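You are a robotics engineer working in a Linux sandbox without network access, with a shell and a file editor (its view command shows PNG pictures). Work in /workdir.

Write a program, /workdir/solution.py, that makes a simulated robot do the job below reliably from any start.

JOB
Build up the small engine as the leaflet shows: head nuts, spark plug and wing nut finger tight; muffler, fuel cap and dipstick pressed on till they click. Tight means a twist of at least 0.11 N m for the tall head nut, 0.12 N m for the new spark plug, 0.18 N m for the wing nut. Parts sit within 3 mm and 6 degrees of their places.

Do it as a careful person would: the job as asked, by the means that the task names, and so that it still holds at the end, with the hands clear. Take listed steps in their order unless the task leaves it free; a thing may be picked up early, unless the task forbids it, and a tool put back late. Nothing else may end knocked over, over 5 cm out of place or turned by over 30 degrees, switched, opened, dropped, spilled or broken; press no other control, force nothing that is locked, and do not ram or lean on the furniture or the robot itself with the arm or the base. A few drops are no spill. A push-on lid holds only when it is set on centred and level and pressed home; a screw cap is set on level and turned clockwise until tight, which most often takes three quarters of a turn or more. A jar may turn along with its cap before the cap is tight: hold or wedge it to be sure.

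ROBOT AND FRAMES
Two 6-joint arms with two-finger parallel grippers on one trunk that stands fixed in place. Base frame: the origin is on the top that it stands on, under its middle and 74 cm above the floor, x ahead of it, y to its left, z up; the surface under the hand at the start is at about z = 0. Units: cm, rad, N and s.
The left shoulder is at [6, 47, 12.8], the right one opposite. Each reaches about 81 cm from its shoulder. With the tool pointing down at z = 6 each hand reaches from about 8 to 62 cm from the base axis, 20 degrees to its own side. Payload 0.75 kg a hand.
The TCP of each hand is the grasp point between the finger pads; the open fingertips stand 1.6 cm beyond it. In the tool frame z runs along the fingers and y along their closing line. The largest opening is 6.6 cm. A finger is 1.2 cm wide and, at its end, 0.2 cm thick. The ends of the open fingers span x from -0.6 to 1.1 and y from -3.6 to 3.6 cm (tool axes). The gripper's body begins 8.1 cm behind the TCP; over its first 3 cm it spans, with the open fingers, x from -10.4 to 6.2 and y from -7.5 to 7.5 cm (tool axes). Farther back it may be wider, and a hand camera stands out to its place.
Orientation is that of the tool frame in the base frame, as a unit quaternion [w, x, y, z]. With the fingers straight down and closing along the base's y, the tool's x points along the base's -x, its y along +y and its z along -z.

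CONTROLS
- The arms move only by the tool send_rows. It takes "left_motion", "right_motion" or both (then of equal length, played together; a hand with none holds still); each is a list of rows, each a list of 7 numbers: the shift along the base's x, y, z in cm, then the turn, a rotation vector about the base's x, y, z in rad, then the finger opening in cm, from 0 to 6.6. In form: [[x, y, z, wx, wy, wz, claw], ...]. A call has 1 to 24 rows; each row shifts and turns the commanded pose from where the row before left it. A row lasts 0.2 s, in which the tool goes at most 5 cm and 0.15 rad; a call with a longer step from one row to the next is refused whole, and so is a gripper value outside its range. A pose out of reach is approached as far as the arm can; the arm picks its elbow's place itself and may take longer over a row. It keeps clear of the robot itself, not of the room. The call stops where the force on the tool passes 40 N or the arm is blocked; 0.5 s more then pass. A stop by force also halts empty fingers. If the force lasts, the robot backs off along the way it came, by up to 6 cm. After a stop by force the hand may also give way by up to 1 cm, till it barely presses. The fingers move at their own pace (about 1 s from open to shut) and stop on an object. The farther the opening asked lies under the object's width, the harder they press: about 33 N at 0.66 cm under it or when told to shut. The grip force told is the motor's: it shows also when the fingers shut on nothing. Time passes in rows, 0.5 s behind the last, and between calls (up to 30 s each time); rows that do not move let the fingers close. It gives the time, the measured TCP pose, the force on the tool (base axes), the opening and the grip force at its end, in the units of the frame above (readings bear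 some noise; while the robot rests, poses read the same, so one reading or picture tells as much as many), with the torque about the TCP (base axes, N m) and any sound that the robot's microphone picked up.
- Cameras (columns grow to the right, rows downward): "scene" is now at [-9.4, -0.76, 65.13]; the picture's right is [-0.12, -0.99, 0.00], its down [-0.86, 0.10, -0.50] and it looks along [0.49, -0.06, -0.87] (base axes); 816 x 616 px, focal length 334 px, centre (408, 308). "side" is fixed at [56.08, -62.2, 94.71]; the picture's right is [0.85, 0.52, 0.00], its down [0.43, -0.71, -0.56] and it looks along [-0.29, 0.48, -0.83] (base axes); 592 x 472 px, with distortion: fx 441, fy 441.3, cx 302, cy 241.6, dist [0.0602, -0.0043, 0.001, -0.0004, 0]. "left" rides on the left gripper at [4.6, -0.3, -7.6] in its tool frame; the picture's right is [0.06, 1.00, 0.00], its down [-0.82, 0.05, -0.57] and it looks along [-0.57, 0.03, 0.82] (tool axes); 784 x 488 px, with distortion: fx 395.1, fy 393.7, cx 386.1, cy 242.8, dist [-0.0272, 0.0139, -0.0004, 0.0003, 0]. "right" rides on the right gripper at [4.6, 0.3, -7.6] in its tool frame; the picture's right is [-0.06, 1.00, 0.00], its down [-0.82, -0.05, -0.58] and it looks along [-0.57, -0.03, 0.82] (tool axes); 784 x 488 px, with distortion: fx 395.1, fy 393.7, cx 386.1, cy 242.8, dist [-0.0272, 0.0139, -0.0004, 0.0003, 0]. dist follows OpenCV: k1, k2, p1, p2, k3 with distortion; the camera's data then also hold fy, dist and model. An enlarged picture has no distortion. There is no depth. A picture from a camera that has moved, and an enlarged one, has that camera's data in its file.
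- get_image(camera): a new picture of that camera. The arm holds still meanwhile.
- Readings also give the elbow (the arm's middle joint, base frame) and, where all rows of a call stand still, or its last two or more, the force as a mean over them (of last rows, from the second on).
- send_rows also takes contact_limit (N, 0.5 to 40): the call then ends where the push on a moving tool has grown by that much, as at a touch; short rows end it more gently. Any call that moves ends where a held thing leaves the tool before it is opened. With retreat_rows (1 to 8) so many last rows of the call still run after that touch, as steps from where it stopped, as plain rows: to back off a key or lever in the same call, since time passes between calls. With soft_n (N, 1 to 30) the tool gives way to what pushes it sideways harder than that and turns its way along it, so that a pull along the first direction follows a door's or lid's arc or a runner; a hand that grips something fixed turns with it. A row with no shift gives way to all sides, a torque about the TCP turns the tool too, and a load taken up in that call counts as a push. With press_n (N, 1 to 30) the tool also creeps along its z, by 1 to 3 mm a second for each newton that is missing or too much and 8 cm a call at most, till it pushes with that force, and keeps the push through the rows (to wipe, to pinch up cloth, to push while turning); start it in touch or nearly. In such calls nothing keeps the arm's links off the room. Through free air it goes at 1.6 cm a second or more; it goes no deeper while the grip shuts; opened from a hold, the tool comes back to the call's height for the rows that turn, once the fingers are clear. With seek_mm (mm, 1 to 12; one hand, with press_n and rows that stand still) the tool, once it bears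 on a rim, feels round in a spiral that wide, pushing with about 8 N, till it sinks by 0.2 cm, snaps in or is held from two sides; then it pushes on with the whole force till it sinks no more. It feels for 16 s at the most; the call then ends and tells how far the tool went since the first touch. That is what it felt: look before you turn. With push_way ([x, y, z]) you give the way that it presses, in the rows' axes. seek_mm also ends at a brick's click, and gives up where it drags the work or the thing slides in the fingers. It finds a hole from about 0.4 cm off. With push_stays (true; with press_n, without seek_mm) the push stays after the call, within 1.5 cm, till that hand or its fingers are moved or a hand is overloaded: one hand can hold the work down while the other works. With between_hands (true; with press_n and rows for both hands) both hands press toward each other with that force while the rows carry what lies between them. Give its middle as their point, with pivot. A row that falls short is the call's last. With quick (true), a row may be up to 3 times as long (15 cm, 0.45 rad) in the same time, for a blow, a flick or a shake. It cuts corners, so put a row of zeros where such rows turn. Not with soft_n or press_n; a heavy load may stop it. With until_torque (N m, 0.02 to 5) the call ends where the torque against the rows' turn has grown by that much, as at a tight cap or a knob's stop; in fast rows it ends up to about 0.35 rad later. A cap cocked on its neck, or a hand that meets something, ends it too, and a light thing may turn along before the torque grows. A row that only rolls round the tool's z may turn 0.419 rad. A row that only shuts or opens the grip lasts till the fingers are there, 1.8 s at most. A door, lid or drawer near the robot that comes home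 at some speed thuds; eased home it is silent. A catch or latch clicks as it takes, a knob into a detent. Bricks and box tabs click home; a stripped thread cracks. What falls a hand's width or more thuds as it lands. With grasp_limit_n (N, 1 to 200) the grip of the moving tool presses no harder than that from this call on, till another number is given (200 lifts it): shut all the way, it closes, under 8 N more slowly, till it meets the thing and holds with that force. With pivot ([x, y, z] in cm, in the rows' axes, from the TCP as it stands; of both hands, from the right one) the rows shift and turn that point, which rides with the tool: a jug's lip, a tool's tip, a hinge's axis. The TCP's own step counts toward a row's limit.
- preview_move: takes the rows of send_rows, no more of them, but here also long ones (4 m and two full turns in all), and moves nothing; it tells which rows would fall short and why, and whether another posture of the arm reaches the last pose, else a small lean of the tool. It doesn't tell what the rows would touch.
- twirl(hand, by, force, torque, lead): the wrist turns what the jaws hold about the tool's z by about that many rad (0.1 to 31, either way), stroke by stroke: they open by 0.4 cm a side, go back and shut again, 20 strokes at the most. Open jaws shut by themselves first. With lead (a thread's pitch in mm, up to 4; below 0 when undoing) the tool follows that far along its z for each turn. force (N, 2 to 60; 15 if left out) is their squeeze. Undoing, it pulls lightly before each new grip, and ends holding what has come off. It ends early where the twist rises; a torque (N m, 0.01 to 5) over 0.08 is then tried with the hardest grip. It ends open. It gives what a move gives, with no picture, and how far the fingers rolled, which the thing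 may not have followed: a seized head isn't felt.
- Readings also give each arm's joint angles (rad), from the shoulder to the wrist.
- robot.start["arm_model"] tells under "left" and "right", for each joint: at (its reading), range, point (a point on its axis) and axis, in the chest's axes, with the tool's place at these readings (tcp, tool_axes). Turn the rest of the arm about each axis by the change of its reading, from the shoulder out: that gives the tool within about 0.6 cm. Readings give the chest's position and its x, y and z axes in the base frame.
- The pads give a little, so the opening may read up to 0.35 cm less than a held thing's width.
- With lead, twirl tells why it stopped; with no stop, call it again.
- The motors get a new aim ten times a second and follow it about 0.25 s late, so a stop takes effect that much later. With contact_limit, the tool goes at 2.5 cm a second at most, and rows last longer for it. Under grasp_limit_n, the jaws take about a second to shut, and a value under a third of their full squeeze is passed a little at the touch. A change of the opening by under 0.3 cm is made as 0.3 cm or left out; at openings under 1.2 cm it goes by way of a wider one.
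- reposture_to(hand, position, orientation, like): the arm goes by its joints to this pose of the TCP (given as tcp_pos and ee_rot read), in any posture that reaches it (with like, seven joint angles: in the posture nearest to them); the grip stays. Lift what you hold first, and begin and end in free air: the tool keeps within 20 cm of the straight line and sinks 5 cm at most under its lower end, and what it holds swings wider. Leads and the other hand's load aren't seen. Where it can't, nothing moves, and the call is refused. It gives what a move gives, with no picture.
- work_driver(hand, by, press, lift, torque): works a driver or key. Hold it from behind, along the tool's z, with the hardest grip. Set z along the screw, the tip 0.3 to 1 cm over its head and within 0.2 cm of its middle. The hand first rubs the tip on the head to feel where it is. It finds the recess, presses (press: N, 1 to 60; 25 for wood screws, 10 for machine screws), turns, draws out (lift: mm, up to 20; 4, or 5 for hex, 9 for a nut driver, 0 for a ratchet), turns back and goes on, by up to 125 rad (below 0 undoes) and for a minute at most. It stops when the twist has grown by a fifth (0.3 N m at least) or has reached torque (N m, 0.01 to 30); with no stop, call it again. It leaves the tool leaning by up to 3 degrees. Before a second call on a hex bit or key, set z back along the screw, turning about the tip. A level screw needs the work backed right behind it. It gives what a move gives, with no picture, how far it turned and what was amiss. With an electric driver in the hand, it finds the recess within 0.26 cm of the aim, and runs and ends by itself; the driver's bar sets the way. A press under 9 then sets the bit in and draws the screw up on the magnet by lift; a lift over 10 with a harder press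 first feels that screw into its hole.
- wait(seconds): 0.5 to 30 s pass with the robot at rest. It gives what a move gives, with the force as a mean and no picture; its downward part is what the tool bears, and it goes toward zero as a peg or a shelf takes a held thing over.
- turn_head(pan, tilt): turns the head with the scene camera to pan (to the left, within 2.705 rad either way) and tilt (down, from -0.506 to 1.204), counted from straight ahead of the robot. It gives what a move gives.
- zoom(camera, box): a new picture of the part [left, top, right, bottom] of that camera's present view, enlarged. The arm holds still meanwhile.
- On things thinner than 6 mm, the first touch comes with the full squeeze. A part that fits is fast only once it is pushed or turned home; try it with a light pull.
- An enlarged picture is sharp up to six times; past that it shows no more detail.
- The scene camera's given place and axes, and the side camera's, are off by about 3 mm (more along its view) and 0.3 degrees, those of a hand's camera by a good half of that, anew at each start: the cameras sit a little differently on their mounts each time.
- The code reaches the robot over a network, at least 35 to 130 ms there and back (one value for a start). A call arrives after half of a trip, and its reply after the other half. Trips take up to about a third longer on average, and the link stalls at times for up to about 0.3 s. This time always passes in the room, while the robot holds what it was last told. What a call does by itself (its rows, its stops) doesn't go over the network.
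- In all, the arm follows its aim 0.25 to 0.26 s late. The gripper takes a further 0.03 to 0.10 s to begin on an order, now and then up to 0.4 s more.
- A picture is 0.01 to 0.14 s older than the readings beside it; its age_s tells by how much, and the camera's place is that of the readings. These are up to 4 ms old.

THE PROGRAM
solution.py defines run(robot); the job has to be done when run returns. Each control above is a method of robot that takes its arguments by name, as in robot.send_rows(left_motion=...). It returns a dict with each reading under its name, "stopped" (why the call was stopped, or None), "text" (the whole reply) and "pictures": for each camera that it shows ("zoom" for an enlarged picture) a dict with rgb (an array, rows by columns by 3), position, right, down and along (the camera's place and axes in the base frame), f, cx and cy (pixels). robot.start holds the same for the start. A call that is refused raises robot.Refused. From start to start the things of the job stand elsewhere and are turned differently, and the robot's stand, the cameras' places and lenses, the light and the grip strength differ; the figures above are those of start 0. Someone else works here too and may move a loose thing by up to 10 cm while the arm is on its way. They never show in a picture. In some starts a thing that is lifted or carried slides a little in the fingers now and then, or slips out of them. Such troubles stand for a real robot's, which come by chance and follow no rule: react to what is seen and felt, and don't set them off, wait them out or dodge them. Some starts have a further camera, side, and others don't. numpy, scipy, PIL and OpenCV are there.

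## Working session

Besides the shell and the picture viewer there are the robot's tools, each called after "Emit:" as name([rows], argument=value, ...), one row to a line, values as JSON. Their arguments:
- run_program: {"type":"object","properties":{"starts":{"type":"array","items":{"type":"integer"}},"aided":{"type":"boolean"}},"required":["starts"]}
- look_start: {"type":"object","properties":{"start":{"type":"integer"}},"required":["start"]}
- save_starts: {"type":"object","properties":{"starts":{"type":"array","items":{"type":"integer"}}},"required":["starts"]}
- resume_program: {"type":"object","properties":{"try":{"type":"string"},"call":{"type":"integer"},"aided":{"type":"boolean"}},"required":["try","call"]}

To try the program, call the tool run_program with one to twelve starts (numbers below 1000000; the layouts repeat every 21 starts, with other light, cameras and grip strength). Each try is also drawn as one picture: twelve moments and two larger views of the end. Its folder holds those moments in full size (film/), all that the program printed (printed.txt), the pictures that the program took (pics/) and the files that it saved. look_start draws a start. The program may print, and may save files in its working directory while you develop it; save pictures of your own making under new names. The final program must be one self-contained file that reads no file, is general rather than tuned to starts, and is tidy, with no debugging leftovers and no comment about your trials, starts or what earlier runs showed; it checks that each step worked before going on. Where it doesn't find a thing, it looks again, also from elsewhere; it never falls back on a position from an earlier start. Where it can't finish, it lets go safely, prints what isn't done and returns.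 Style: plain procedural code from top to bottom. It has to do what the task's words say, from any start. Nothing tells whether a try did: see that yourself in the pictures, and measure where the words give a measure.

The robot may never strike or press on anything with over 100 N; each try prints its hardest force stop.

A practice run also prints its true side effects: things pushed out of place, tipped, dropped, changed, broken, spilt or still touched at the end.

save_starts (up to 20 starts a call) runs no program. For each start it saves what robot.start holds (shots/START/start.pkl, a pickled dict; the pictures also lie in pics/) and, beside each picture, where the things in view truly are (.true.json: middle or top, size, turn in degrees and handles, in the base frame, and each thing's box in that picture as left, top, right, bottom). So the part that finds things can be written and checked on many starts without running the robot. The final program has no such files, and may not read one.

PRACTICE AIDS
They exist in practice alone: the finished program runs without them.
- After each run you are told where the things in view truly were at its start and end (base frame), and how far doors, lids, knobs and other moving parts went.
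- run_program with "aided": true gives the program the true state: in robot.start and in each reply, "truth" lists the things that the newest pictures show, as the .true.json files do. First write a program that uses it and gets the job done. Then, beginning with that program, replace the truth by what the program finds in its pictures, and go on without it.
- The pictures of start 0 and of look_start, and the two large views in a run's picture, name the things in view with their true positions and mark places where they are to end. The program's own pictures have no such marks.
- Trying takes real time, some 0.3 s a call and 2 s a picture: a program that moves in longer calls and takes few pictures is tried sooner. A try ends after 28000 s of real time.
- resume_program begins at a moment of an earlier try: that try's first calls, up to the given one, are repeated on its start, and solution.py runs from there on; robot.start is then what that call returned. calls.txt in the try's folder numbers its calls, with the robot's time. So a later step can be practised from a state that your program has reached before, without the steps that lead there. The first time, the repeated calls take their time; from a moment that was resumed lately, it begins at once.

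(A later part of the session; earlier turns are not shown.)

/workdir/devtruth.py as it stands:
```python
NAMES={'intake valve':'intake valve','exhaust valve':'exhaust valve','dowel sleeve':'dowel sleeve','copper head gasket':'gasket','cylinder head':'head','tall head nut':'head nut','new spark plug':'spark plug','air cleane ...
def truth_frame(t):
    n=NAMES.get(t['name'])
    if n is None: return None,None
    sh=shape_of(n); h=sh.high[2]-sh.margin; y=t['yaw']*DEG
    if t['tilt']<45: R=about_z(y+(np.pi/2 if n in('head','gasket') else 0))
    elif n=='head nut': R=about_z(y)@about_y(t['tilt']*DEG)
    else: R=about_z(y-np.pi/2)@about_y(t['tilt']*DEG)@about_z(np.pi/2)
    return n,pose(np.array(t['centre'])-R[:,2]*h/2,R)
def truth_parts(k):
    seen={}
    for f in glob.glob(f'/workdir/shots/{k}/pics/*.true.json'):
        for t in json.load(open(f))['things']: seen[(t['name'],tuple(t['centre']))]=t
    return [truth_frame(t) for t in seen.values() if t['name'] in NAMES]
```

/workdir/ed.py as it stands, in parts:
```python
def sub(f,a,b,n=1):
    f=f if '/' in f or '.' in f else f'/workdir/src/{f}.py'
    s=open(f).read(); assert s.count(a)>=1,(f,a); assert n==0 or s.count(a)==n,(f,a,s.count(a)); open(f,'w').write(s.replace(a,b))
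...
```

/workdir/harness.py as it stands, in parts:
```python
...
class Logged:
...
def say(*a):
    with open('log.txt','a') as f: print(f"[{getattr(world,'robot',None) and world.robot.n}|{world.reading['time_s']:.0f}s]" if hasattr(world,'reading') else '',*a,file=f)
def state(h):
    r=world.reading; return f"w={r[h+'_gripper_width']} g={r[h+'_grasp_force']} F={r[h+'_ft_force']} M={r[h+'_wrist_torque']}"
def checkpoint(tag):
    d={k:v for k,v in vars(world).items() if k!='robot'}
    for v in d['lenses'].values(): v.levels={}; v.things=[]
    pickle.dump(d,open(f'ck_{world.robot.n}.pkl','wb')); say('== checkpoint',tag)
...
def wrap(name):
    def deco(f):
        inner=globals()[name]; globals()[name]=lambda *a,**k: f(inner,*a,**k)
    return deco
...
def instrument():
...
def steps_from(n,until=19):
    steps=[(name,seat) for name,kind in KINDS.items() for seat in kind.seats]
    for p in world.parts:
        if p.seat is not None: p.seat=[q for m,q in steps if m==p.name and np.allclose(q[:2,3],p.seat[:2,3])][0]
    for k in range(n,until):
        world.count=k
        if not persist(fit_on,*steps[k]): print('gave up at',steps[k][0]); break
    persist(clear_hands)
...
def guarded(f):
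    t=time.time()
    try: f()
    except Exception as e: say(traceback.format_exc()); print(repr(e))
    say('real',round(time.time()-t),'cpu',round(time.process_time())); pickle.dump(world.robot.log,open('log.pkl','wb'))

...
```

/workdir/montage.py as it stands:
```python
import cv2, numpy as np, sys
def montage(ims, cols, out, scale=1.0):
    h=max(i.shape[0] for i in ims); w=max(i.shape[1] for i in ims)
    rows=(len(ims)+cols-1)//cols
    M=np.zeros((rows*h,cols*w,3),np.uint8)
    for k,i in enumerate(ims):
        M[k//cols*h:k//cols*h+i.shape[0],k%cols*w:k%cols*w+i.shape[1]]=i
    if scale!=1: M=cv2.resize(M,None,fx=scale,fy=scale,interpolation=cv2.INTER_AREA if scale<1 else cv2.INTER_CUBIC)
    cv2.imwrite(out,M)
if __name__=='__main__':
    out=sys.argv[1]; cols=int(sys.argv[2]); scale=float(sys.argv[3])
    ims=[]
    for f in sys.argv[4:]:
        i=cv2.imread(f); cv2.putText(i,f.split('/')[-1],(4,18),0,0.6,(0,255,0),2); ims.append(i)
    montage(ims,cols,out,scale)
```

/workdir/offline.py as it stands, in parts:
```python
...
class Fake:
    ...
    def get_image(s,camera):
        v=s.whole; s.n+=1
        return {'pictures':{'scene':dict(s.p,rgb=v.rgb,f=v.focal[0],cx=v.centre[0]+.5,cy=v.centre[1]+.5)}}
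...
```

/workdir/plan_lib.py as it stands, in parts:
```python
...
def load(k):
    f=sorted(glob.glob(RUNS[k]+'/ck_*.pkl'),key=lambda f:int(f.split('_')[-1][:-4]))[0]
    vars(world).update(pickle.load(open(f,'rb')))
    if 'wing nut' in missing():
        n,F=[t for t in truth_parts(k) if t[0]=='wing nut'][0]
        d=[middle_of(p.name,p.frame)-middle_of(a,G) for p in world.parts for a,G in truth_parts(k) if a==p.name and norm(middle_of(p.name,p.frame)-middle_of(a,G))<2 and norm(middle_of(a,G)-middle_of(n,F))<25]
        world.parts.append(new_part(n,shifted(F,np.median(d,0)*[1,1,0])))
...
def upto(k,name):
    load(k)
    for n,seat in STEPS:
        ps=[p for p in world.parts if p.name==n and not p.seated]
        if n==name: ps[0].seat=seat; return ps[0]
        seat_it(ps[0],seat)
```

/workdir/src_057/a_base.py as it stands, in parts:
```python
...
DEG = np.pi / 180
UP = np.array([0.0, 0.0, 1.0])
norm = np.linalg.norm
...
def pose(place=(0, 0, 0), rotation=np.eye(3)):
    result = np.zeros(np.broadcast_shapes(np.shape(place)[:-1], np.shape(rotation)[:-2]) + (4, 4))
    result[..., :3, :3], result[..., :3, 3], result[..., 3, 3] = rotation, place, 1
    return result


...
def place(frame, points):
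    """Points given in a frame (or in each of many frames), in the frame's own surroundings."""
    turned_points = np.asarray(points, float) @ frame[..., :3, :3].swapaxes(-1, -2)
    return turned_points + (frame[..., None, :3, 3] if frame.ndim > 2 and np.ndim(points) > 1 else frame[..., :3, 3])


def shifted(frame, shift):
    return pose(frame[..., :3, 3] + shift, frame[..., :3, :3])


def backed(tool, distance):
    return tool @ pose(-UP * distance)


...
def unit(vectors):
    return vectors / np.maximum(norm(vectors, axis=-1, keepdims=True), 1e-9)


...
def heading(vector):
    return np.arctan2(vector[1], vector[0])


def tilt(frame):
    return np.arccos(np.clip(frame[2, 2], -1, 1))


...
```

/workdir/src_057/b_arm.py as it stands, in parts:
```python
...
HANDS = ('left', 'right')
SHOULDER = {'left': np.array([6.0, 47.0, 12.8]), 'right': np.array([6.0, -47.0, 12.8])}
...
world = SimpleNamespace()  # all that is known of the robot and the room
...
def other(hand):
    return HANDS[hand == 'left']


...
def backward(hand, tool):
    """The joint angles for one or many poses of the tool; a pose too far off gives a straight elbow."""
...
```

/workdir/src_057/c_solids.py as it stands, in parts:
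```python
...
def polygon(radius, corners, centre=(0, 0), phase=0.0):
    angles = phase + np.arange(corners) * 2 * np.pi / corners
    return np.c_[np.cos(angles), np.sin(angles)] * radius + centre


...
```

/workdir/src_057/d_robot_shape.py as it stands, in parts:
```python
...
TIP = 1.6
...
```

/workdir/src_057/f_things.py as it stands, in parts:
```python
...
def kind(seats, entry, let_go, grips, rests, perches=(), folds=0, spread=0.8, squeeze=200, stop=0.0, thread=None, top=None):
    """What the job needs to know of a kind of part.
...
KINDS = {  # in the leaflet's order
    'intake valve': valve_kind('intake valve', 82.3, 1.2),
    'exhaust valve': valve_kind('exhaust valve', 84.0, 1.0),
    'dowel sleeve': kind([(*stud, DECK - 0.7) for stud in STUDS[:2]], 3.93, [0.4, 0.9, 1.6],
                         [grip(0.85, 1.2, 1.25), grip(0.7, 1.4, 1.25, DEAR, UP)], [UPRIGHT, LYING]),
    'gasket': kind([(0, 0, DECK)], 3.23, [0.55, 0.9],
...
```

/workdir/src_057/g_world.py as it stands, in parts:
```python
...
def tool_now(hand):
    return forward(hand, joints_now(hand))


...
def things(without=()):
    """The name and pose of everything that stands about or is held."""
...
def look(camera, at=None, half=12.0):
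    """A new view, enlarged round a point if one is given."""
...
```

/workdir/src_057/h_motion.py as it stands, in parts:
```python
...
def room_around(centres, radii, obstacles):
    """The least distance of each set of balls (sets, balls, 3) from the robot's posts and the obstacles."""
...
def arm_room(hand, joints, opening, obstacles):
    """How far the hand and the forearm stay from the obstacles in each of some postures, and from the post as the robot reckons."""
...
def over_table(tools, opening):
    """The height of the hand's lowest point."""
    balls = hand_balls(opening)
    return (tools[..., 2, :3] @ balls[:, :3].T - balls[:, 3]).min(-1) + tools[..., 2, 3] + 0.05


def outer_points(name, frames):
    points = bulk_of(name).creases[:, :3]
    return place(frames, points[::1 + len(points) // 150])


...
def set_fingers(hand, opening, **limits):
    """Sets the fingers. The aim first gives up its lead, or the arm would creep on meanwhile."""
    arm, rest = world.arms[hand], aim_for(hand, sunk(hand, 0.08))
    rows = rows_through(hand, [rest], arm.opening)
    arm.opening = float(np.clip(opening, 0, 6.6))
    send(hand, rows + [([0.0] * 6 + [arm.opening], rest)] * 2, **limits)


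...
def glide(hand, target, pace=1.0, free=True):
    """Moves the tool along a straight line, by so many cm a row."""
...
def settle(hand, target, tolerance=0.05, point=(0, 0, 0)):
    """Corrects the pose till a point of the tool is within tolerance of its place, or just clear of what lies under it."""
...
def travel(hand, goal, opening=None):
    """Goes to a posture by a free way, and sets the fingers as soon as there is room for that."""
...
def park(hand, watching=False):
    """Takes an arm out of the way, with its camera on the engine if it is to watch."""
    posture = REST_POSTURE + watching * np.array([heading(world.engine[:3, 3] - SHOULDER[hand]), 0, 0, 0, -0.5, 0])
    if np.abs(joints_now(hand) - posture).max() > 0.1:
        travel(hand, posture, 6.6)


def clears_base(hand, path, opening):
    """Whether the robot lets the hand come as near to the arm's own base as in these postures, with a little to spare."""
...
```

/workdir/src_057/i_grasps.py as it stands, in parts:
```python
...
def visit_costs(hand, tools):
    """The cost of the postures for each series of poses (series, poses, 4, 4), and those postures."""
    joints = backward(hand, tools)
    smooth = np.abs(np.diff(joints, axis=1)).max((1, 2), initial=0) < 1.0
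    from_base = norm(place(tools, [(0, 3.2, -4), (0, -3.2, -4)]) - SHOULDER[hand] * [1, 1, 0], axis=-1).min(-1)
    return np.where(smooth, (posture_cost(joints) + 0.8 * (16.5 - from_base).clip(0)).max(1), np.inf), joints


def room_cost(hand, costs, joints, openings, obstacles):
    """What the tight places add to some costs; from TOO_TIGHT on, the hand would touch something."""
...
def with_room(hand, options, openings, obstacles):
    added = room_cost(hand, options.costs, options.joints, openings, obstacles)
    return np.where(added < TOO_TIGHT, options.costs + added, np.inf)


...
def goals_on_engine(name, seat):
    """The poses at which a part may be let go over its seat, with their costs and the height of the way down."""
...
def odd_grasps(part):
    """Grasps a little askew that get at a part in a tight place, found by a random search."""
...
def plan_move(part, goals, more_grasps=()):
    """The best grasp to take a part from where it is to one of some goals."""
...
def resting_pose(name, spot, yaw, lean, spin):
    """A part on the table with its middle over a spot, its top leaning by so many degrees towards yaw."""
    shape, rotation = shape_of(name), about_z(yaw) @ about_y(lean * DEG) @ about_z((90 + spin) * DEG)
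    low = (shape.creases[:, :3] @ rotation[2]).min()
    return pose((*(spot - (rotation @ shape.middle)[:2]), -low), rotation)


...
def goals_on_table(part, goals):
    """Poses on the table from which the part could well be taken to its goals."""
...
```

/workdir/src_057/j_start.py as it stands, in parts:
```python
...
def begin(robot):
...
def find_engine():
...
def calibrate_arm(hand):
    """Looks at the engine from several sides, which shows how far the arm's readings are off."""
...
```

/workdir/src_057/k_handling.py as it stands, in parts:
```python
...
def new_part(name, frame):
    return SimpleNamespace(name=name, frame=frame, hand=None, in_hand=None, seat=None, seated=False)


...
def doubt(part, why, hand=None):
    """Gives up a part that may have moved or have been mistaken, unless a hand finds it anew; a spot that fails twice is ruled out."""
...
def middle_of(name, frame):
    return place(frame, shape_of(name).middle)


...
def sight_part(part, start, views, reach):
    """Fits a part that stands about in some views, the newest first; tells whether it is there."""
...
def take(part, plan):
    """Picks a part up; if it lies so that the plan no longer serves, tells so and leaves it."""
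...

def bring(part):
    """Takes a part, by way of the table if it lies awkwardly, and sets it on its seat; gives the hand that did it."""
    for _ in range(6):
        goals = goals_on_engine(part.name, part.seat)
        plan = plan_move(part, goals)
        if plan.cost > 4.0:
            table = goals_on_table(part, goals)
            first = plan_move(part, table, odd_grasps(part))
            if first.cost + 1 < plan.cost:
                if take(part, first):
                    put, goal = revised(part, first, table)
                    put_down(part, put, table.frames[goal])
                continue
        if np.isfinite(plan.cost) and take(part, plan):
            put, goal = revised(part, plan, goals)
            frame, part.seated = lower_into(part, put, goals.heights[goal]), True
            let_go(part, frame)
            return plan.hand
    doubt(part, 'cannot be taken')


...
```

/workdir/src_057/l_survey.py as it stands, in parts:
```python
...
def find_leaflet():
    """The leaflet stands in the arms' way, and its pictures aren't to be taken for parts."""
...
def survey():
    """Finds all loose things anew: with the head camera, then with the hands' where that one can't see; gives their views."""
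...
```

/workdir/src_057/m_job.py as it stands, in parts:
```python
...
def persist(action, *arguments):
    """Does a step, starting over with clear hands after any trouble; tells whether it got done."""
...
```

```bash
cd /workdir && cat >> src/i_grasps.py <<'E'


def handiness(part, spot):
    """Grows with the room round a spot and over it, and falls towards the end of the arms' reach."""
    balls = [(*corner, height) for radius, height in product((2.5, 5), (1, 5, 9)) for corner in polygon(radius, 12, spot)]
    room = room_around(np.array(balls)[:, None], 0.0, things([part])).clip(0, 3).mean()
    return room - 0.1 * max(min(norm(spot - SHOULDER[hand][:2]) for hand in HANDS) - 50, 0)


def plan_shove(part):
    """The hand and its poses (well back, behind the part, pushing) that shove a part to the handiest spot close by."""
    obstacles, points, best = things([part]), outer_points(part.name, part.frame[None]), (np.inf, None, None)
    tips = backed(pose(rotation=Rotation.random(1500, random_state=0).as_matrix()), TIP)
    rises = 0.3 - over_table(tips, 0.0)
    tips = shifted(tips, rises[:, None] * UP)[(rises < 1.1) & (tips[:, 2, 2] < -0.4)]
    for hand, way in product(HANDS, np.c_[polygon(1, 12), np.zeros(12)]):
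        rooms, middle = room_around(points + np.arange(6)[:, None, None] * way, 0.0, obstacles), points[0].mean(0) * [1, 1, 0]
        starts = shifted(tips, middle + way * (((points - middle) @ way).min() - 1.6))
        tools = np.stack([backed(starts, 5.5), *(shifted(starts, way * distance) for distance in (0, 2, 4, 6))], 1)
        costs, joints = visit_costs(hand, tools)
        costs += np.abs(tips[:, :3, 0] @ way) - 4 * handiness(part, (middle + 5 * way)[:2])
        if rooms.min() > min(rooms[0], 0.3) - 0.2 and costs.min() < best[0]:
            costs[np.argsort(costs)[100:]] = np.inf
            costs += room_cost(hand, costs, joints[:, :2], [0.0], things()) ** 2
            costs = with_room(hand, SimpleNamespace(costs=costs, joints=joints), [0.0], obstacles)
            if costs.min() < best[0] and clears_base(hand, joints[costs.argmin()], 0.0):
                best = costs.min(), hand, tools[costs.argmin()]
    return best[1:]
E
sed -n '/^def polygon/,+4p' src/c_solids.py; cat > t_shove.py <<'E'
from plan_lib import *
import pickle
cases=[o[:3] for s in (1,2) for o in pickle.load(open(f'mc{s}.pkl','rb')) if not o[3]]
cases.insert(0,(4,'head nut',resting_pose('head nut',np.array([58.1,-1.0]),-96*DEG,97,0)))
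for k,name,F in cases[int(sys.argv[1])::2]:
    part=upto(k,name); part.frame=F; line_=f'{k} {name} {(middle_of(name,F)[:2]-world.engine[:2,3]).round()} tilt {tilt(F)/DEG:.0f}:'
    for n in range(3):
        t=time.time(); hand,tools=plan_shove(part)
        if hand is None: line_+=' NO SHOVE'; break
        way=unit(tools[-1,:3,3]-tools[1,:3,3]); r=arm_room(hand,backward(hand,tools),0.0,things([part])).min(); r0=arm_room(hand,backward(hand,tools[:2]),0.0,things()).min()
        line_+=f' {hand} way {heading(way)/DEG:.0f} tilt {180-tilt(tools[1])/DEG:.0f} zw {tools[1,:3,2]@way:.1f} xw {tools[1,:3,0]@way:.1f} room {r:.1f}/{r0:.1f} ({time.time()-t:.0f}s)'
        part.frame=shifted(part.frame,way*4.8)
        goals=goals_on_engine(name,part.seat); c=plan_move(part,goals).cost
        if not np.isfinite(c): c=plan_move(part,goals_on_table(part,goals),odd_grasps(part)).cost
        line_+=f' -> {c:.1f};'
        if np.isfinite(c): break
    print(line_,flush=True)
E
export OMP_NUM_THREADS=1 OPENBLAS_NUM_THREADS=1; python3 t_shove.py 0 > mc1.txt 2>&1 & python3 t_shove.py 1 > mc2.txt 2>&1; wait; cat mc1.txt mc2.txt
```

```text
def polygon(radius, corners, centre=(0, 0), phase=0.0):
    angles = phase + np.arange(corners) * 2 * np.pi / corners
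    return np.c_[np.cos(angles), np.sin(angles)] * radius + centre


4 head nut [26. -8.] tilt 97: left way 60 tilt 42 zw -0.2 xw 0.0 room 0.8/0.8 (1s) -> 3.7;
9 dowel sleeve [-2. 19.] tilt 90: NO SHOVE
3 element [14. -4.] tilt 90: left way -90 tilt 45 zw 0.7 xw -0.7 room 1.2/1.2 (2s) -> 3.0;
10 wing nut [  3. -22.] tilt 180: right way 150 tilt 36 zw 0.1 xw -0.1 room 1.1/1.1 (2s) -> inf; right way -120 tilt 22 zw -0.3 xw 0.1 room 2.6/0.7 (2s) -> 6.9;
1 wing nut [  1. -15.] tilt 90: right way -150 tilt 46 zw -0.3 xw 0.0 room 1.8/1.2 (3s) -> inf; right way -150 tilt 25 zw 0.2 xw -0.0 room 1.3/1.4 (3s) -> 2.6;
13 dowel sleeve [ 6. 23.] tilt 90: left way 90 tilt 51 zw -0.1 xw 0.2 room 0.2/0.2 (1s) -> 5.0;
5 element [ -3. -13.] tilt 90: NO SHOVE
17 element [ -5. -16.] tilt 90: right way 180 tilt 40 zw 0.1 xw -0.0 room 0.5/0.6 (1s) -> 2.3;
3 dowel sleeve [15. 12.] tilt 90: NO SHOVE
6 head nut [-12.  -4.] tilt 180: right way 90 tilt 33 zw 0.4 xw 0.0 room 0.1/0.6 (3s) -> 5.1;
17 dowel sleeve [-8. 21.] tilt 90: NO SHOVE
13 head nut [ 11. -10.] tilt 97: NO SHOVE
2 element [-12.  -9.] tilt 90: right way 120 tilt 40 zw -0.0 xw -0.3 room 1.1/0.9 (3s) -> 3.5;
10 dowel sleeve [ 1. 15.] tilt 90: left way 30 tilt 50 zw -0.4 xw 0.1 room 0.6/0.6 (2s) -> 4.6;
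15 head nut [ 12. -10.] tilt 180: NO SHOVE
```

```bash
cd /workdir && python3 - <<'E'
from ed import *
sub('src/i_grasps.py',"""        rooms, middle = room_around(points + np.arange(6)[:, None, None] * way, 0.0, obstacles), points[0].mean(0) * [1, 1, 0]
        starts = shifted(tips, middle + way * (((points - middle) @ way).min() - 1.6))
        tools = np.stack([backed(starts, 5.5), *(shifted(starts, way * distance) for distance in (0, 2, 4, 6))], 1)
        costs, joints = visit_costs(hand, tools)
        costs += np.abs(tips[:, :3, 0] @ way) - 4 * handiness(part, (middle + 5 * way)[:2])
        if rooms.min() > min(rooms[0], 0.3) - 0.2 and costs.min() < best[0]:
            costs[np.argsort(costs)[100:]] = np.inf
""","""        rooms, middle = room_around(points + np.arange(5)[:, None, None] * way, 0.0, obstacles), points[0].mean(0) * [1, 1, 0]
        edgewise = np.abs(tips[:, :3, 0] @ way)
        starts = shifted(tips, middle + way * (((points - middle) @ way).min() - 0.7 - 0.7 * edgewise[:, None]))
        tools = np.stack([backed(starts, 5.5), *(shifted(starts, way * distance) for distance in (0, 1.5, 3, 4.5))], 1)
        costs, joints = visit_costs(hand, tools)
        costs += edgewise - 4 * handiness(part, (middle + 4 * way)[:2])
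        if rooms.min() > min(rooms[0], 0.3) - 0.2 and costs.min() < best[0]:
""")
E
sed -i 's/way\*4.8/way*4.0/' t_shove.py
export OMP_NUM_THREADS=1 OPENBLAS_NUM_THREADS=1; python3 t_shove.py 0 > mc1.txt 2>&1 & python3 t_shove.py 1 > mc2.txt 2>&1; wait; cat mc1.txt mc2.txt
```

```text
4 head nut [26. -8.] tilt 97: left way 60 tilt 42 zw -0.2 xw 0.0 room 1.6/0.4 (1s) -> 4.0;
9 dowel sleeve [-2. 19.] tilt 90: left way 120 tilt 49 zw -0.6 xw -0.8 room 0.4/0.1 (4s) -> 3.8;
3 element [14. -4.] tilt 90: left way -90 tilt 29 zw 0.5 xw -0.6 room 1.2/1.0 (3s) -> 2.6;
10 wing nut [  3. -22.] tilt 180: right way 180 tilt 24 zw -0.2 xw -0.0 room 1.0/0.4 (4s) -> 4.8;
1 wing nut [  1. -15.] tilt 90: right way -150 tilt 25 zw 0.2 xw -0.0 room 0.7/0.6 (6s) -> 4.9;
13 dowel sleeve [ 6. 23.] tilt 90: left way 90 tilt 51 zw -0.1 xw 0.2 room 0.2/0.2 (3s) -> 5.1;
5 element [ -3. -13.] tilt 90: right way 0 tilt 48 zw 0.7 xw 0.3 room 0.6/0.7 (6s) -> 3.7;
17 element [ -5. -16.] tilt 90: right way 180 tilt 28 zw 0.3 xw -0.6 room 0.7/0.7 (4s) -> 2.9;
3 dowel sleeve [15. 12.] tilt 90: NO SHOVE
6 head nut [-12.  -4.] tilt 180: right way 150 tilt 46 zw 0.1 xw -0.2 room 0.4/0.3 (8s) -> inf; left way 90 tilt 20 zw 0.3 xw 0.5 room 0.4/0.5 (5s) -> 4.9;
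17 dowel sleeve [-8. 21.] tilt 90: NO SHOVE
13 head nut [ 11. -10.] tilt 97: NO SHOVE
2 element [-12.  -9.] tilt 90: right way 120 tilt 40 zw -0.0 xw -0.3 room 1.2/0.3 (8s) -> 3.9;
10 dowel sleeve [ 1. 15.] tilt 90: left way 120 tilt 50 zw -0.5 xw 0.2 room 0.3/0.3 (3s) -> 4.8;
15 head nut [ 12. -10.] tilt 180: right way 60 tilt 25 zw 0.0 xw -0.4 room 0.2/-0.0 (4s) -> 5.5;
```

```bash
cd /workdir && python3 - <<'E'
from ed import *
sub('src/i_grasps.py',"""            costs += room_cost(hand, costs, joints[:, :2], [0.0], things()) ** 2
""","""            costs = with_room(hand, SimpleNamespace(costs=costs, joints=joints[:, :2]), [0.0], things())
""")
sub('src/k_handling.py','''def bring(part):
''','''def shove(part):
    """Pushes a part that no grasp gets at over the table with the shut fingertips, unless it lies otherwise than thought."""
    (hand, tools), start = plan_shove(part), part.frame
    if hand is None:
        doubt(part, 'cannot be taken')
    park(other(hand))
    travel(hand, backward(hand, tools[0]), 2.0)
    if not sight_part(part, start, [look(hand)], 1.5):
        doubt(part, 'is not where it was', hand)
    shift = middle_of(part.name, part.frame) - middle_of(part.name, start)
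    if norm(shift) < 0.6 and norm(np.cross(start[:3, 2], part.frame[:3, 2])) < 0.3:
        back, behind, *_, end = shifted(tools, shift)
        set_fingers(hand, 0, grasp_limit_n=200)
        glide(hand, behind, 0.6)
        settle(hand, behind, 0.1, UP * TIP)
        for tool, pace in ((end, 0.25), (behind, 0.6), (back, 0.7)):
            glide(hand, tool, pace, False)
        set_fingers(hand, 2.0)
        doubt(part, 'had to be shoved', hand)


def bring(part):
''')
sub('src/k_handling.py','''        if np.isfinite(plan.cost) and take(part, plan):
''','''        if np.isinf(plan.cost):
            shove(part)
        elif take(part, plan):
''')
E
cat dev.py | head -120
```

```text
import glob, pickle, json, time, sys
def load_src(g, upto='z'):
    for f in sorted(glob.glob('/workdir/src/*.py')):
        if f.split('/')[-1][0]<=upto: exec(compile(open(f).read(),f,'exec'),g)
load_src(globals())
np.set_printoptions(precision=2,suppress=True,linewidth=170)
from montage import montage
from cam import loadcam, loadrun
def draw(view,items,scale=1,crop=None,gain=1.0,label=None):
    """items: (shape,frame[,colour]); crop: (point, half size cm)"""
    im=cv2.convertScaleAbs(view.rgb[:,:,::-1],alpha=gain); o=np.zeros(2)
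    if crop is not None:
        c=project(view,np.array(crop[0],float)); r=crop[1]*pixels_per_cm(view,np.array(crop[0],float)); scale=crop[2]/(2*r); o=c-r
        im=cv2.warpAffine(im,np.c_[np.eye(2)*scale,-o*scale],(crop[2],crop[2]),flags=cv2.INTER_CUBIC)
    else: im=cv2.warpAffine(im,np.c_[np.eye(2)*scale,[0,0]],tuple((view.size*scale).astype(int)),flags=cv2.INTER_CUBIC)
    for it in items:
        e=visible_edges(it[0],it[1],view)
        for u in (project(view,place(it[1],e[:,:3]))-o)*scale: cv2.circle(im,(int(u[0]*16),int(u[1]*16)),14,it[2] if len(it)>2 else (0,255,0),-1,cv2.LINE_AA,4)
    if label: cv2.putText(im,label,(4,18),0,0.55,(255,255,0),2)
    return im
exec(open('/workdir/devtruth.py').read())
exec(open('/workdir/harness.py').read())
world.lifted=set()
```

```bash
cd /workdir && cat harness.py; sed -n '838,845p' runs/058_start319/calls.txt
```

```text
"""Development harness: logs calls, saves overlays and checkpoints. exec'd into dev's globals."""
import os, traceback
class Logged:
    def __init__(s,robot,n=0):
        s.r=robot; s.start=robot.start; s.Refused=robot.Refused; s.n=n; s.truth={}; s.log=[]; s.eat(robot.start); s.verbose=False
    def eat(s,r):
        T=r.get('truth') or []
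        if isinstance(T,dict): T=T.get('things',[])
        s.last_truth=T
        for t in T: s.truth[(t['name'],tuple(t['centre']))]=t
    def __getattr__(s,name):
        def call(**k):
            r=getattr(s.r,name)(**k); s.n+=1; s.eat(r)
            s.log.append((s.n,name,k,{a:b for a,b in r.items() if a not in('pictures','truth')}))
            odd=[f'{a}={str(b)[:110]}' for a,b in r.items() if (a=='stopped' and b) or 'out of reach' in a or 'sound' in a or 'hear' in a]
            if odd: say('   !',name,*odd)
            if s.verbose in k: h=[a[:-7] for a in k if 'motion' in a][0]; say('   .',{a:b for a,b in k.items() if 'motion' not in a},r[h+'_tcp_pos'],r[h+'_ft_force'],brief(r))
            return r
        return call
KNOWN=('stopped','text','pictures','truth','time_s','chest position','chest axes','head pan, tilt')
def brief(r):
    return ' '.join(f'{a}={b}' for a,b in r.items() if a not in KNOWN and not a.startswith(('left_','right_')) and 'joints allow' not in a)
def say(*a):
    with open('log.txt','a') as f: print(f"[{getattr(world,'robot',None) and world.robot.n}|{world.reading['time_s']:.0f}s]" if hasattr(world,'reading') else '',*a,file=f)
def state(h):
    r=world.reading; return f"w={r[h+'_gripper_width']} g={r[h+'_grasp_force']} F={r[h+'_ft_force']} M={r[h+'_wrist_torque']}"
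def checkpoint(tag):
    d={k:v for k,v in vars(world).items() if k!='robot'}
    for v in d['lenses'].values(): v.levels={}; v.things=[]
    pickle.dump(d,open(f'ck_{world.robot.n}.pkl','wb')); say('== checkpoint',tag)
def restore(robot,path):
    world.clicked=False; world.lifted=set(); vars(world).update(pickle.load(open(path,'rb'))); world.robot=Logged(robot,int(path.split('ck_')[-1][:-4]))
def snap(tag,view,items,point,half,px=420):
    os.makedirs('ov',exist_ok=True); snap.k+=1
    cv2.imwrite(f'ov/{world.robot.n:04d}_{snap.k%100:02d}_{tag.replace(" ","_")}.jpg',draw(view,items,crop=(point,half,px),gain=1.25,label=f'{world.robot.n} {tag}'),[1,88])
snap.k=0
def keep(tag,**k):
    """Stores a view with its context for work offline."""
    os.makedirs('views',exist_ok=True)
    vs=[SimpleNamespace(**{**vars(v),'levels':{},'things':[],'rgb':cv2.imencode('.jpg',v.rgb,[1,97])[1]}) for v in k.pop('views')]
    pickle.dump(dict(k,views=vs,things=things(),tag=tag),open(f'views/{world.robot.n:04d}_{tag.replace(" ","_")}.pkl','wb'))
def unkeep(f):
    d=pickle.load(open(f,'rb'))
    for v in d['views']: v.rgb=cv2.imdecode(v.rgb,1)
    return d
def wrap(name):
    def deco(f):
        inner=globals()[name]; globals()[name]=lambda *a,**k: f(inner,*a,**k)
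    return deco
LAST=SimpleNamespace(result=None,all=[])
def instrument():
    @wrap('fit')
    def _(f,*a,**k): LAST.result=f(*a,**k); LAST.all=LAST.all[-200:]+[LAST.result]; return LAST.result
    @wrap('search')
    def _(f,*a,**k): LAST.result=f(*a,**k); return LAST.result
    @wrap('sight_engine')
    def _(f,view,reach=0.25):
        E=world.engine; F=view.frame; r=f(view,reach); R=LAST.result
        say(f'  engine {view.camera} score {R.score:.2f} n {R.count} off',place(inverse(E)@R.frame,UP*DECK)-UP*DECK,(difference(E,R.frame)[3:]/DEG).round(1),'' if r is None else f'left {place(inverse(world.engine)@r,UP*DECK)-UP*DECK}')
        if r is None or reach>.5: snap('engine',view,[(shape_of('engine'),view.frame@inverse(F)@R.frame)],place(world.engine,UP*DECK),12,520)
        return r
    @wrap('sight_part')
    def _(f,part,P,views,*a,**k):
        LAST.all=[]; ok=f(part,P,views,*a,**k); R=([r for r in LAST.all if r.frame is part.frame] or [LAST.result])[0]; m=middle_of(part.name,R.frame)
        say(f'  part {part.name} {ok} score {R.score:.2f} n {R.count} off',m-middle_of(part.name,P),(difference(P,unspun(part.name,R.frame,P) if KINDS[part.name].folds!=2 else R.frame)[3:]/DEG).round(1))
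        snap(f'see {part.name} {R.score:.2f}',views[0],[(shape_of(part.name),R.frame)],m,shape_of(part.name).size+.6); keep('see '+part.name,views=views,name=part.name,frame=R.frame,start=P); return ok
    @wrap('sight_seated')
    def _(f,part,*a,**k):
        P=part.frame; h=f(part,*a,**k); R=LAST.result; m=middle_of(part.name,R.frame)
        say(f'  seated {part.name} {h if h is None else round(h,2)} score {R.score:.2f} n {R.count} at',place(inverse(world.engine@part.seat),R.frame[:3,3]),'tilt',round(tilt(R.frame)/DEG,1))
        for v in LAST.views: snap(f'set {part.name} {R.score:.2f}',v,[(shape_of(part.name),R.frame)],m,shape_of(part.name).size+1.2)
        keep('set '+part.name,views=LAST.views,name=part.name,frame=R.frame,start=P,seat=LAST.seat); return h
    @wrap('views_round')
    def _(f,*a,**k): LAST.views,LAST.seat=f(*a,**k); return LAST.views,LAST.seat
    @wrap('fit_engine')
    def _(f,view,reach):
        r=f(view,reach); R=LAST.result
        if view.camera=="scene" or "views_round"==sys._getframe(2).f_code.co_name:
            say(f'  engine side {view.camera} score {R.score:.2f} n {R.count} off',place(inverse(world.engine)@R.frame,UP*DECK)-UP*DECK,(difference(world.engine,R.frame)[3:]/DEG).round(1))
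            if r is None: snap('engine',view,[(shape_of('engine'),R.frame)],place(world.engine,UP*DECK),12,520)
        return r
    @wrap('sight_held')
    def _(f,part,views,*a,**k):
        P=part.in_hand; LAST.all=[]; T=tool_now(part.hand)
        try: f(part,views,*a,**k)
        finally:
            R=min(LAST.all,key=lambda r:norm(r.frame-T@part.in_hand)); Q=inverse(T)@R.frame; m=middle_of(part.name,R.frame)
            say(f'  held {part.name} score {R.score:.2f} ({LAST.all[0].score:.2f}/{LAST.result.score:.2f}) n {R.count} off',middle_of(part.name,Q)-middle_of(part.name,P),(difference(P,unspun(part.name,Q,P))[3:]/DEG).round(1),f'w={width_now(part.hand)}')
            for v in views: snap(f'held {part.name} {R.score:.2f}',v,[(shape_of(part.name),R.frame)],m,shape_of(part.name).size+.8)
            keep('held '+part.name,views=views,name=part.name,frame=R.frame,tool=T,start=T@P)
    @wrap('roll')
    def _(f,hand,angle,opening,*a,**k):
        q=joints_now(hand)[5]; ok=f(hand,angle,opening,*a,**k)
        if opening<2 and (angle>.4 or twist_now(hand)>.19): say(f'  roll {joints_now(hand)[5]-q:.2f}/{angle:.2f} twist {twist_now(hand):.2f} w={width_now(hand)}',place(inverse(world.engine),place(tool_now(hand),UP)),round(180-tilt(tool_now(hand))/DEG,1))
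        return ok
    @wrap('plan_move')
    def _(f,part,*a,**k):
        b=f(part,*a,**k)
        if any(part is p for p in world.parts): say(f'  plan {part.name} at',part.frame[:3,3].round(1),f'{b.cost:.2f}',*((b.hand,'lean',round(np.arccos(-b.grasp.tool[2,2])/DEG),b.grasp.at,backward(b.hand,b.pick).round(1),backward(b.hand,b.put).round(1)) if b.cost<1e9 else ()))
        return b
    @wrap('revised')
    def _(f,part,plan,goals):
        c=difference(plan.put, tool_for(part, goals.frames[plan.goal], plan.put)); say(f'  revise {norm(c[:3]):.2f} {norm(c[3:]):.2f}'); r=f(part,plan,goals)
        if r[0] is not plan.put: say('  REVISED',backward(part.hand,r[0]))
        return r
    @wrap('settle')
    def _(f,hand,target,tolerance=0.05,point=(0,0,0)):
        n=world.robot.n; f(hand,target,tolerance,point); now=tool_now(hand)
        say(f'  settle {world.robot.n-n} calls',place(now,point)-place(target,point),round(norm(difference(target,now)[3:])/DEG,2))
    @wrap('height_over')
    def _(f,part,seat):
        r=f(part,seat); say('  over seat',place(inverse(seat),(tool_now(part.hand)@part.in_hand)[:3,3]),state(part.hand)); return r
    @wrap('set_fingers')
    def _(f,hand,*a,**k): f(hand,*a,**k); say('  fingers',a,state(hand))
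    @wrap('identify')
    def _(f,blob,view):
        n=len(things()); r=f(blob,view); c,rad=circle_round(blob)
        if view.camera!='scene' and (r or len(blob)>30):
            new=things()[-1] if r else None
            say('  blob',view.camera,c[:2].round(),len(blob),new and new[0]); snap('blob',view,[(shape_of(new[0]),new[1])] if r else [],c,rad+2,240)
        return r
    @wrap('find_with')
    def _(f,camera):
        r=f(camera); say(' found with',camera,'missing',missing())
        if camera!='scene': keep('survey',views=[r[0]])
        return r
    @wrap('survey')
    def _(f):
        r=f(); say('survey:',*[f'{p.name}{middle_of(p.name,p.frame)[:2].round().astype(int)}' for p in world.parts if not p.seated]); checkpoint('survey'); return r
    @wrap('find_fallen')
    def _(f,name,views):
        n=len(world.parts); t=time.process_time(); f(name,views); p=world.parts[-1]
        say(' find_fallen',name,round(time.process_time()-t),'s',*((middle_of(name,p.frame).round(1),round(tilt(p.frame)/DEG)) if len(world.parts)>n else ()))
    @wrap('fit_on')
    def _(f,name,seat):
        say('STEP',name)
        try: f(name,seat)
        except Exception as e: say('TROUBLE',e,[f'{q.name}:{q.lineno}' for q in traceback.extract_tb(e.__traceback__) if q.name!='_'][1:]); raise
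        p=[p for p in world.parts if p.seat is seat and p.seated][0]; truth_of(p); world.count=getattr(world,'count',0)+1; checkpoint('done '+name)
    @wrap('clear_hands')
    def _(f):
        try: f()
        except Exception as e: say('TROUBLE clear',e,[f'{q.name}:{q.lineno}' for q in traceback.extract_tb(e.__traceback__) if q.name!='_'][1:]); raise
    @wrap('press_home')
    def _(f,part):
        world.robot.verbose='press_n'
        try: return f(part)
        finally: world.robot.verbose=False
def steps_from(n,until=19):
    steps=[(name,seat) for name,kind in KINDS.items() for seat in kind.seats]
    for p in world.parts:
        if p.seat is not None: p.seat=[q for m,q in steps if m==p.name and np.allclose(q[:2,3],p.seat[:2,3])][0]
    for k in range(n,until):
        world.count=k
        if not persist(fit_on,*steps[k]): print('gave up at',steps[k][0]); break
    persist(clear_hands)
def start_number(): return int(os.getcwd().split('start')[-1].split('_')[0])
def guarded(f):
    t=time.time()
    try: f()
    except Exception as e: say(traceback.format_exc()); print(repr(e))
    say('real',round(time.time()-t),'cpu',round(time.process_time())); pickle.dump(world.robot.log,open('log.pkl','wb'))

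def sheet(files,out='/workdir/v/a.png',cols=5,px=300):
    montage([cv2.resize(i,(px,px*i.shape[0]//i.shape[1]),interpolation=cv2.INTER_AREA) for i in map(cv2.imread,files)],cols,out)
def check(part,hand):
    m=middle_of(part.name,part.frame)
    for cam in (hand,'scene'):
        v=look(cam) if cam==hand else look('scene',m,6); hide_behind([v],[part]); snap('set '+part.name,v,[(shape_of(part.name),part.frame)],m,shape_of(part.name).size+1.5)
        keep('set '+part.name,views=[v],name=part.name,frame=part.frame)
    truth_of(part,m)
def truth_of(part,m=None):
    m=middle_of(part.name,part.frame) if m is None else m
    say('  truth',[(np.round(t['centre']-m,2),t['centre'][2],t['yaw'],t['tilt']) for t in world.robot.last_truth if NAMES.get(t['name'])==part.name and norm(m-t['centre'])<6])
def pull(name,k=0):
    seat=KINDS[name].seats[k]; say('STEP pull',name)
    try:
        if name in missing(): survey()
        ps=[p for p in world.parts if p.name==name and not p.seated]
        if not ps: raise Trouble('none')
        part=min(ps,key=lambda p:norm((middle_of(name,p.frame)-world.engine[:3,3])[:2])); part.seat=seat
        height_on_seat(part,bring(part)); world.tried=[]; checkpoint('pulled')
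    except Exception as e: say('TROUBLE',e,[f'{q.name}:{q.lineno}' for q in traceback.extract_tb(e.__traceback__) if q.name!='_'][1:]); raise
def some(todo):
    steps=[(name,seat) for name,kind in KINDS.items() for seat in kind.seats]
    for t in todo[start_number()%21]:
        if not (persist(fit_on,*steps[t]) if isinstance(t,int) else persist(pull,*t)): print('gave up at',t); break
    persist(clear_hands)
def drop_job(which=range(19)):
    """Lets each part fall once on its way, then sets it in place without fastening it."""
    rng=np.random.default_rng(start_number()); D=SimpleNamespace(armed=False)
    @wrap('lower_into')
    def _(f,part,put,lowest):
        if not D.armed: return f(part,put,lowest)
        D.armed=False; hand=part.hand; arm=world.arms[hand]
        goal=backward(hand, tool_for(part, shifted(world.engine @ part.seat, UP * (KINDS[part.name].entry + 1.5)), put))
        rows=rows_through(hand,aims_along(hand,rows_along(hand,free_way(hand,joints_now(hand),goal))),0.0)
        k=min(int(rng.integers(2,8)),len(rows)-3); wide=min(width_now(hand)+1.5,6.6)
        send(hand,rows[:k]+[(r[:6]+[wide],a) for r,a in rows[k:k+3]]); arm.opening=wide; world.parts=[p for p in world.parts if p is not part]
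        at=tool_now(hand)[:3,3]; park(hand); look('scene')
        say('DROP',part.name,'row',k,'of',len(rows),'hand at',at.round(),[(np.round(t['centre']).tolist(),t['tilt']) for t in world.robot.last_truth if NAMES.get(t['name'])==part.name and t['centre'][2]<19])
        raise Trouble('dropped on purpose')
    def place_only(name,seat):
        say('STEP',name)
        try:
            part=part_for(name,seat); h=height_on_seat(part,look_at_seat(part) if part.seated else bring(part))
            if h>KINDS[name].stop+.25 and not KINDS[name].top: h=height_on_seat(part,bring(part))
            world.tried=[]
        except Exception as e: say('TROUBLE',e,[f'{q.name}:{q.lineno}' for q in traceback.extract_tb(e.__traceback__) if q.name!='_'][1:]); raise
        checkpoint('done '+name)
    steps=[(name,seat) for name,kind in KINDS.items() for seat in kind.seats]; failed=[]
    needs={'head nut':'head','spark plug':'head','lid':'element','wing nut':'lid'}
    for k,(name,seat) in enumerate(steps):
        if needs.get(name) in failed: failed.append(name); continue
        D.armed=k in which
        for attempt in range(5):
            try:
                if attempt: clear_hands()
                place_only(name,seat); break
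            except (Trouble,world.robot.Refused) as e: pass
        else:
            failed.append(name); say('FAILED',name); persist(clear_hands); KINDS[name].seats=[q for q in KINDS[name].seats if q is not seat]
            world.parts=[p for p in world.parts if p.seat is not seat or p.seated]
    print('failed',failed)
def stage_job(todo):
    """Leaves parts in awkward poses on purpose, then sets them in place without fastening them."""
    rng=np.random.default_rng(start_number())
    def stage(name,lean,height):
        part=part_for(name,KINDS[name].seats[0]); spots=free_spots(part)
        O=list(product(spots,range(0,360,30),(-90,90) if lean else (0,),np.ravel(lean),np.ravel(height))) if np.ndim(lean)==0 else list(product(spots,range(0,360,45),(-90,90),lean,height))
        frames=[shifted(resting_pose(name,spot,yaw*DEG,l,spin),UP*h) for spot,yaw,spin,l,h in O]
        goals=SimpleNamespace(frames=np.array(frames),costs=rng.uniform(0,.3,len(frames))+[.3*o[4]+.1*(np.max(lean)-o[3]) for o in O],rises=np.full(len(frames),3.0),dearest=np.inf)
        for _ in range(3):
            plan=plan_move(part,goals)
            if np.isfinite(plan.cost) and take(part,plan): break
        else: raise Trouble('no staging')
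        say('  staging at',round(tilt(goals.frames[plan.goal])/DEG),O[plan.goal][4]); put_down(part,plan.put,goals.frames[plan.goal]); world.parts=[p for p in world.parts if p is not part]; park(plan.hand); look('scene'); world.tried=[]
        say('DROP',name,[(np.round(t['centre'],1).tolist(),t['tilt']) for t in world.robot.last_truth if NAMES.get(t['name'])==name]); checkpoint('staged')
    for name,lean,height in todo:
        say('STEP stage',name)
        try: stage(name,lean,height)
        except (Trouble,world.robot.Refused) as e: say('TROUBLE staging',e); persist(clear_hands)
        tries(name,KINDS[name].seats[0],4)
def place_only(name,seat):
    say('STEP',name)
    try:
        part=part_for(name,seat); h=height_on_seat(part,look_at_seat(part) if part.seated else bring(part))
        if h>KINDS[name].stop+.35 and not KINDS[name].top: h=height_on_seat(part,bring(part))
        world.tried=[]
    except Exception as e: say('TROUBLE',e,[f'{q.name}:{q.lineno}' for q in traceback.extract_tb(e.__traceback__) if q.name!='_'][1:]); raise
    truth_of(part); checkpoint('done '+name)
def tries(name,seat,n):
    for attempt in range(n):
        try:
            if attempt: clear_hands()
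            place_only(name,seat); return True
        except (Trouble,world.robot.Refused) as e: pass
    say('FAILED',name); print('failed',name); persist(clear_hands); KINDS[name].seats=[q for q in KINDS[name].seats if q is not seat]
    world.parts=[p for p in world.parts if p.seat is not seat or p.seated]
def gasket_test(times=2):
    """Hangs the gasket on a dowel on purpose."""
    rng=np.random.default_rng(start_number()); left=[times]
    @wrap('let_go')
    def _(f,part,frame):
        if part.name=='gasket' and part.seated and left[0]>0:
            say('  gasket low at',place(inverse(world.engine@part.seat),(tool_now(part.hand)@part.in_hand)[:3,3]))
            left[0]-=1; a=rng.uniform(0,2*np.pi)
            glide(part.hand,shifted(tool_now(part.hand),UP*.6),.3,False)
            settle(part.hand,shifted(tool_now(part.hand),(.2*np.cos(a),.2*np.sin(a),0)),.06)
        if part.name=='gasket': say('  gasket let go at',place(inverse(world.engine@part.seat),(tool_now(part.hand)@part.in_hand)[:3,3]),state(part.hand))
        f(part,frame)
    steps_from(2,5)
def knuckle_test():
    globals()['way_back']=lambda hand: backed(tool_now(hand),3.5)
    steps_from(18)
838 1291.3 s send_rows
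839 1291.4 s get_image
840 1296.5 s send_rows
841 1297.3 s reposture_to
842 1301.7 s send_rows
843 1301.8 s get_image
844 1301.8 s zoom
845 1302.8 s zoom
```

```bash
cd /workdir && cat >> harness.py <<'E'
def shove_logs():
    @wrap('plan_shove')
    def _(f,part):
        hand,T=f(part)
        say('  shove plan',part.name,middle_of(part.name,part.frame).round(1),hand,*(('way',unit(T[-1,:3,3]-T[1,:3,3]).round(1),'z',T[1,:3,2].round(2),'x',T[1,:3,0].round(2)) if hand else ())); return hand,T
    @wrap('glide')
    def _(f,hand,target,*a,**k):
        r=f(hand,target,*a,**k)
        if sys._getframe(2).f_code.co_name=='shove': say('  shove glide',r,place(tool_now(hand),UP*TIP),place(target,UP*TIP),round(float(over_table(tool_now(hand),0.)),2),state(hand)); look(hand)
        return r
def forced_shove(name):
    part=[p for p in world.parts if p.name==name and not p.seated][0]; m=middle_of(name,part.frame); say('STEP shove',name,m)
    try: shove(part)
    except Trouble as e: say('TROUBLE',e,[middle_of(name,p.frame)-m for p in world.parts if p.name==name and not p.seated])
    persist(clear_hands); checkpoint('shoved')
def shove_test(done):
    shove_logs(); steps=[(name,seat) for name,kind in KINDS.items() for seat in kind.seats]
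    find_engine(); find_leaflet()
    for hand in HANDS: calibrate_arm(hand)
    for name,seat in steps[:done]:
        p=new_part(name,world.engine@seat); p.seat,p.seated=seat,True; world.parts.append(p)
    survey(); steps_from(done,done+1)
    for name in ('wing nut','lid','strainer','muffler'): forced_shove(name)
E
cat > solution.py <<'G'
import sys; sys.path.insert(0,'/workdir')
exec(open('/workdir/dev.py').read())
def job(robot): begin(Logged(robot,842)); shove_test(9)
def run(robot):
    instrument()
    guarded(lambda: job(robot))
G
```

```text
(no output)
```

Emit:
resume_program(try="058_start319", call=842)

```text
start 319: the program ran to its end; ended at 1302 s after 0 calls; force stops 0; side effects: none; picture: runs/059_start319/film.png
truly, at the start (base frame, cm): intake valve middle [20.2, 2.6, 0.7], turned -116.0 degrees; exhaust valve middle [30.1, -23.7, 0.7], turned -9.0 degrees; dowel sleeve middle [52.4, 10.3, 0.7], turned 146.0 degrees; dowel sleeve middle [49.1, 18.8, 0.7], turned -106.0 degrees; copper head gasket middle [36.3, 32.3, 1.3], turned -71.0 degrees; cylinder head middle [44.8, 51.6, 1.5], turned -86.0 degrees; air cleaner pan middle [35.1, -40.4, 0.7], turned -125.0 degrees; pleated element middle [20.8, -26.3, 1.8], turned 33.0 degrees; air cleaner lid middle [19.5, -16.0, 0.6], turned 137.0 degrees; tank strainer middle [14.9, 34.8, 1.6], turned 54.0 degrees; tall head nut middle [46.6, 6.6, 0.9], turned 46.0 degrees; tall head nut middle [10.8, -17.1, 0.9], turned 73.0 degrees; tall head nut middle [13.7, -4.7, 0.9], turned -88.0 degrees; tall head nut middle [47.3, -2.0, 0.9], turned -111.0 degrees; new spark plug middle [46.2, -24.1, 6.4], turned -80.0 degrees; wing nut middle [28.2, -16.0, 0.8], turned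 -71.0 degrees
truly, at the end (base frame, cm): intake valve middle [30.4, 4.9, 12.5], turned -50.0 degrees; exhaust valve middle [33.6, 4.9, 12.5], turned 102.0 degrees; dowel sleeve middle [29.0, 11.5, 16.0], turned 140.0 degrees; dowel sleeve middle [35.6, 3.5, 16.0], turned -165.0 degrees; copper head gasket middle [32.0, 7.4, 16.1], turned -90.0 degrees; cylinder head middle [32.1, 7.4, 17.6], turned -90.0 degrees; air cleaner pan middle [35.1, -40.4, 0.7], turned -125.0 degrees; pleated element middle [20.8, -26.3, 1.8], turned 33.0 degrees; air cleaner lid middle [19.5, -16.0, 0.6], turned 137.0 degrees; tank strainer middle [14.9, 34.8, 1.6], turned 54.0 degrees; tall head nut middle [35.0, 11.5, 19.6], turned 63.0 degrees; tall head nut middle [29.0, 11.5, 19.6], turned -151.0 degrees; tall head nut middle [35.6, 3.5, 19.6], turned -68.0 degrees; tall head nut middle [58.1, -1.0, 0.9], turned -96.0 degrees; new spark plug middle [46.2, -24.1, 6.4], turned -80.0 degrees; wing nut middle [28.2, -16.0, 0.8], turned -71.0 degrees
KeyError('left')
```

```bash
cd /workdir && cat > solution.py <<'G'
import sys; sys.path.insert(0,'/workdir')
exec(open('/workdir/dev.py').read())
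def job(robot):
    L=Logged(robot,842); a=L.get_image(camera='left'); b=L.get_image(camera='right')
    L.start={**b,'pictures':{**a['pictures'],**b['pictures']}}; begin(L); shove_test(9)
def run(robot):
    instrument()
    guarded(lambda: job(robot))
G
```

```text
(no output)
```

Emit:
resume_program(try="058_start319", call=842)

```text
start 319: the program crashed; ended at 1302 s after 2 calls; force stops 0; side effects: none; picture: runs/060_start319/film.png
truly, at the start (base frame, cm): intake valve middle [20.2, 2.6, 0.7], turned -116.0 degrees; exhaust valve middle [30.1, -23.7, 0.7], turned -9.0 degrees; dowel sleeve middle [52.4, 10.3, 0.7], turned 146.0 degrees; dowel sleeve middle [49.1, 18.8, 0.7], turned -106.0 degrees; copper head gasket middle [36.3, 32.3, 1.3], turned -71.0 degrees; cylinder head middle [44.8, 51.6, 1.5], turned -86.0 degrees; air cleaner pan middle [35.1, -40.4, 0.7], turned -125.0 degrees; pleated element middle [20.8, -26.3, 1.8], turned 33.0 degrees; air cleaner lid middle [19.5, -16.0, 0.6], turned 137.0 degrees; tank strainer middle [14.9, 34.8, 1.6], turned 54.0 degrees; tall head nut middle [46.6, 6.6, 0.9], turned 46.0 degrees; tall head nut middle [10.8, -17.1, 0.9], turned 73.0 degrees; tall head nut middle [13.7, -4.7, 0.9], turned -88.0 degrees; tall head nut middle [47.3, -2.0, 0.9], turned -111.0 degrees; new spark plug middle [46.2, -24.1, 6.4], turned -80.0 degrees; wing nut middle [28.2, -16.0, 0.8], turned -71.0 degrees
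truly, at the end (base frame, cm): copper head gasket middle [32.0, 7.4, 16.1], turned -90.0 degrees; cylinder head middle [32.1, 7.4, 17.6], turned -90.0 degrees; air cleaner pan middle [35.1, -40.4, 0.7], turned -125.0 degrees; pleated element middle [20.8, -26.3, 1.8], turned 33.0 degrees; air cleaner lid middle [19.5, -16.0, 0.6], turned 137.0 degrees; tank strainer middle [14.9, 34.8, 1.6], turned 54.0 degrees; tall head nut middle [35.0, 11.5, 19.6], turned 63.0 degrees; tall head nut middle [29.0, 11.5, 19.6], turned -151.0 degrees; tall head nut middle [35.6, 3.5, 19.6], turned -68.0 degrees; tall head nut middle [58.1, -1.0, 0.9], turned -96.0 degrees; new spark plug middle [46.2, -24.1, 6.4], turned -80.0 degrees; wing nut middle [28.2, -16.0, 0.8], turned -71.0 degrees; muffler middle [55.2, 25.8, 2.1], turned -101.0 degrees; fuel cap middle [30.8, 45.6, 1.0], turned -23.0 degrees; dipstick middle [47.1, -28.8, 5.5], turned -80.0 degrees; polish bottle middle [24.5, -72.0, 4.5], turned -90.0 degrees
Traceback (most recent call last):
  File "<string>", line 160, in guarded
  File "solution.py", line 8, in <lambda>
    guarded(lambda: job(robot))
                    ~~~^^^^^^^
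  File "solution.py", line 5, in job
    L.start={**b,'pictures':{**a['pictures'],**b['pictures']}}; begin(L); shove_test(9)
                                                                ~~~~~^^^
  File "/workdir/src/j_start.py", line 11, in begin
    mount=inverse(read_tool(hand)) @ world.lenses[hand].frame)
                  ~~~~~~~~~^^^^^^
  File "/workdir/src/g_world.py", line 17, in read_tool
    return pose(world.reading[hand + '_tcp_pos'], Rotation.from_quat(np.roll(world.reading[hand + '_ee_rot'], -1)).as_matrix())
                ~~~~~~~~~~~~~^^^^^^^^^^^^^^^^^^^
KeyError: 'left_tcp_pos'

During handling of the above exception, another exception occurred:

Traceback (most recent call last):
  File "solution.py", line 8, in run
    guarded(lambda: job(robot))
    ~~~~~~~^^^^^^^^^^^^^^^^^^^^
  File "<string>", line 161, in guarded
  File "<string>", line 24, in say
KeyError: 'time_s'
```

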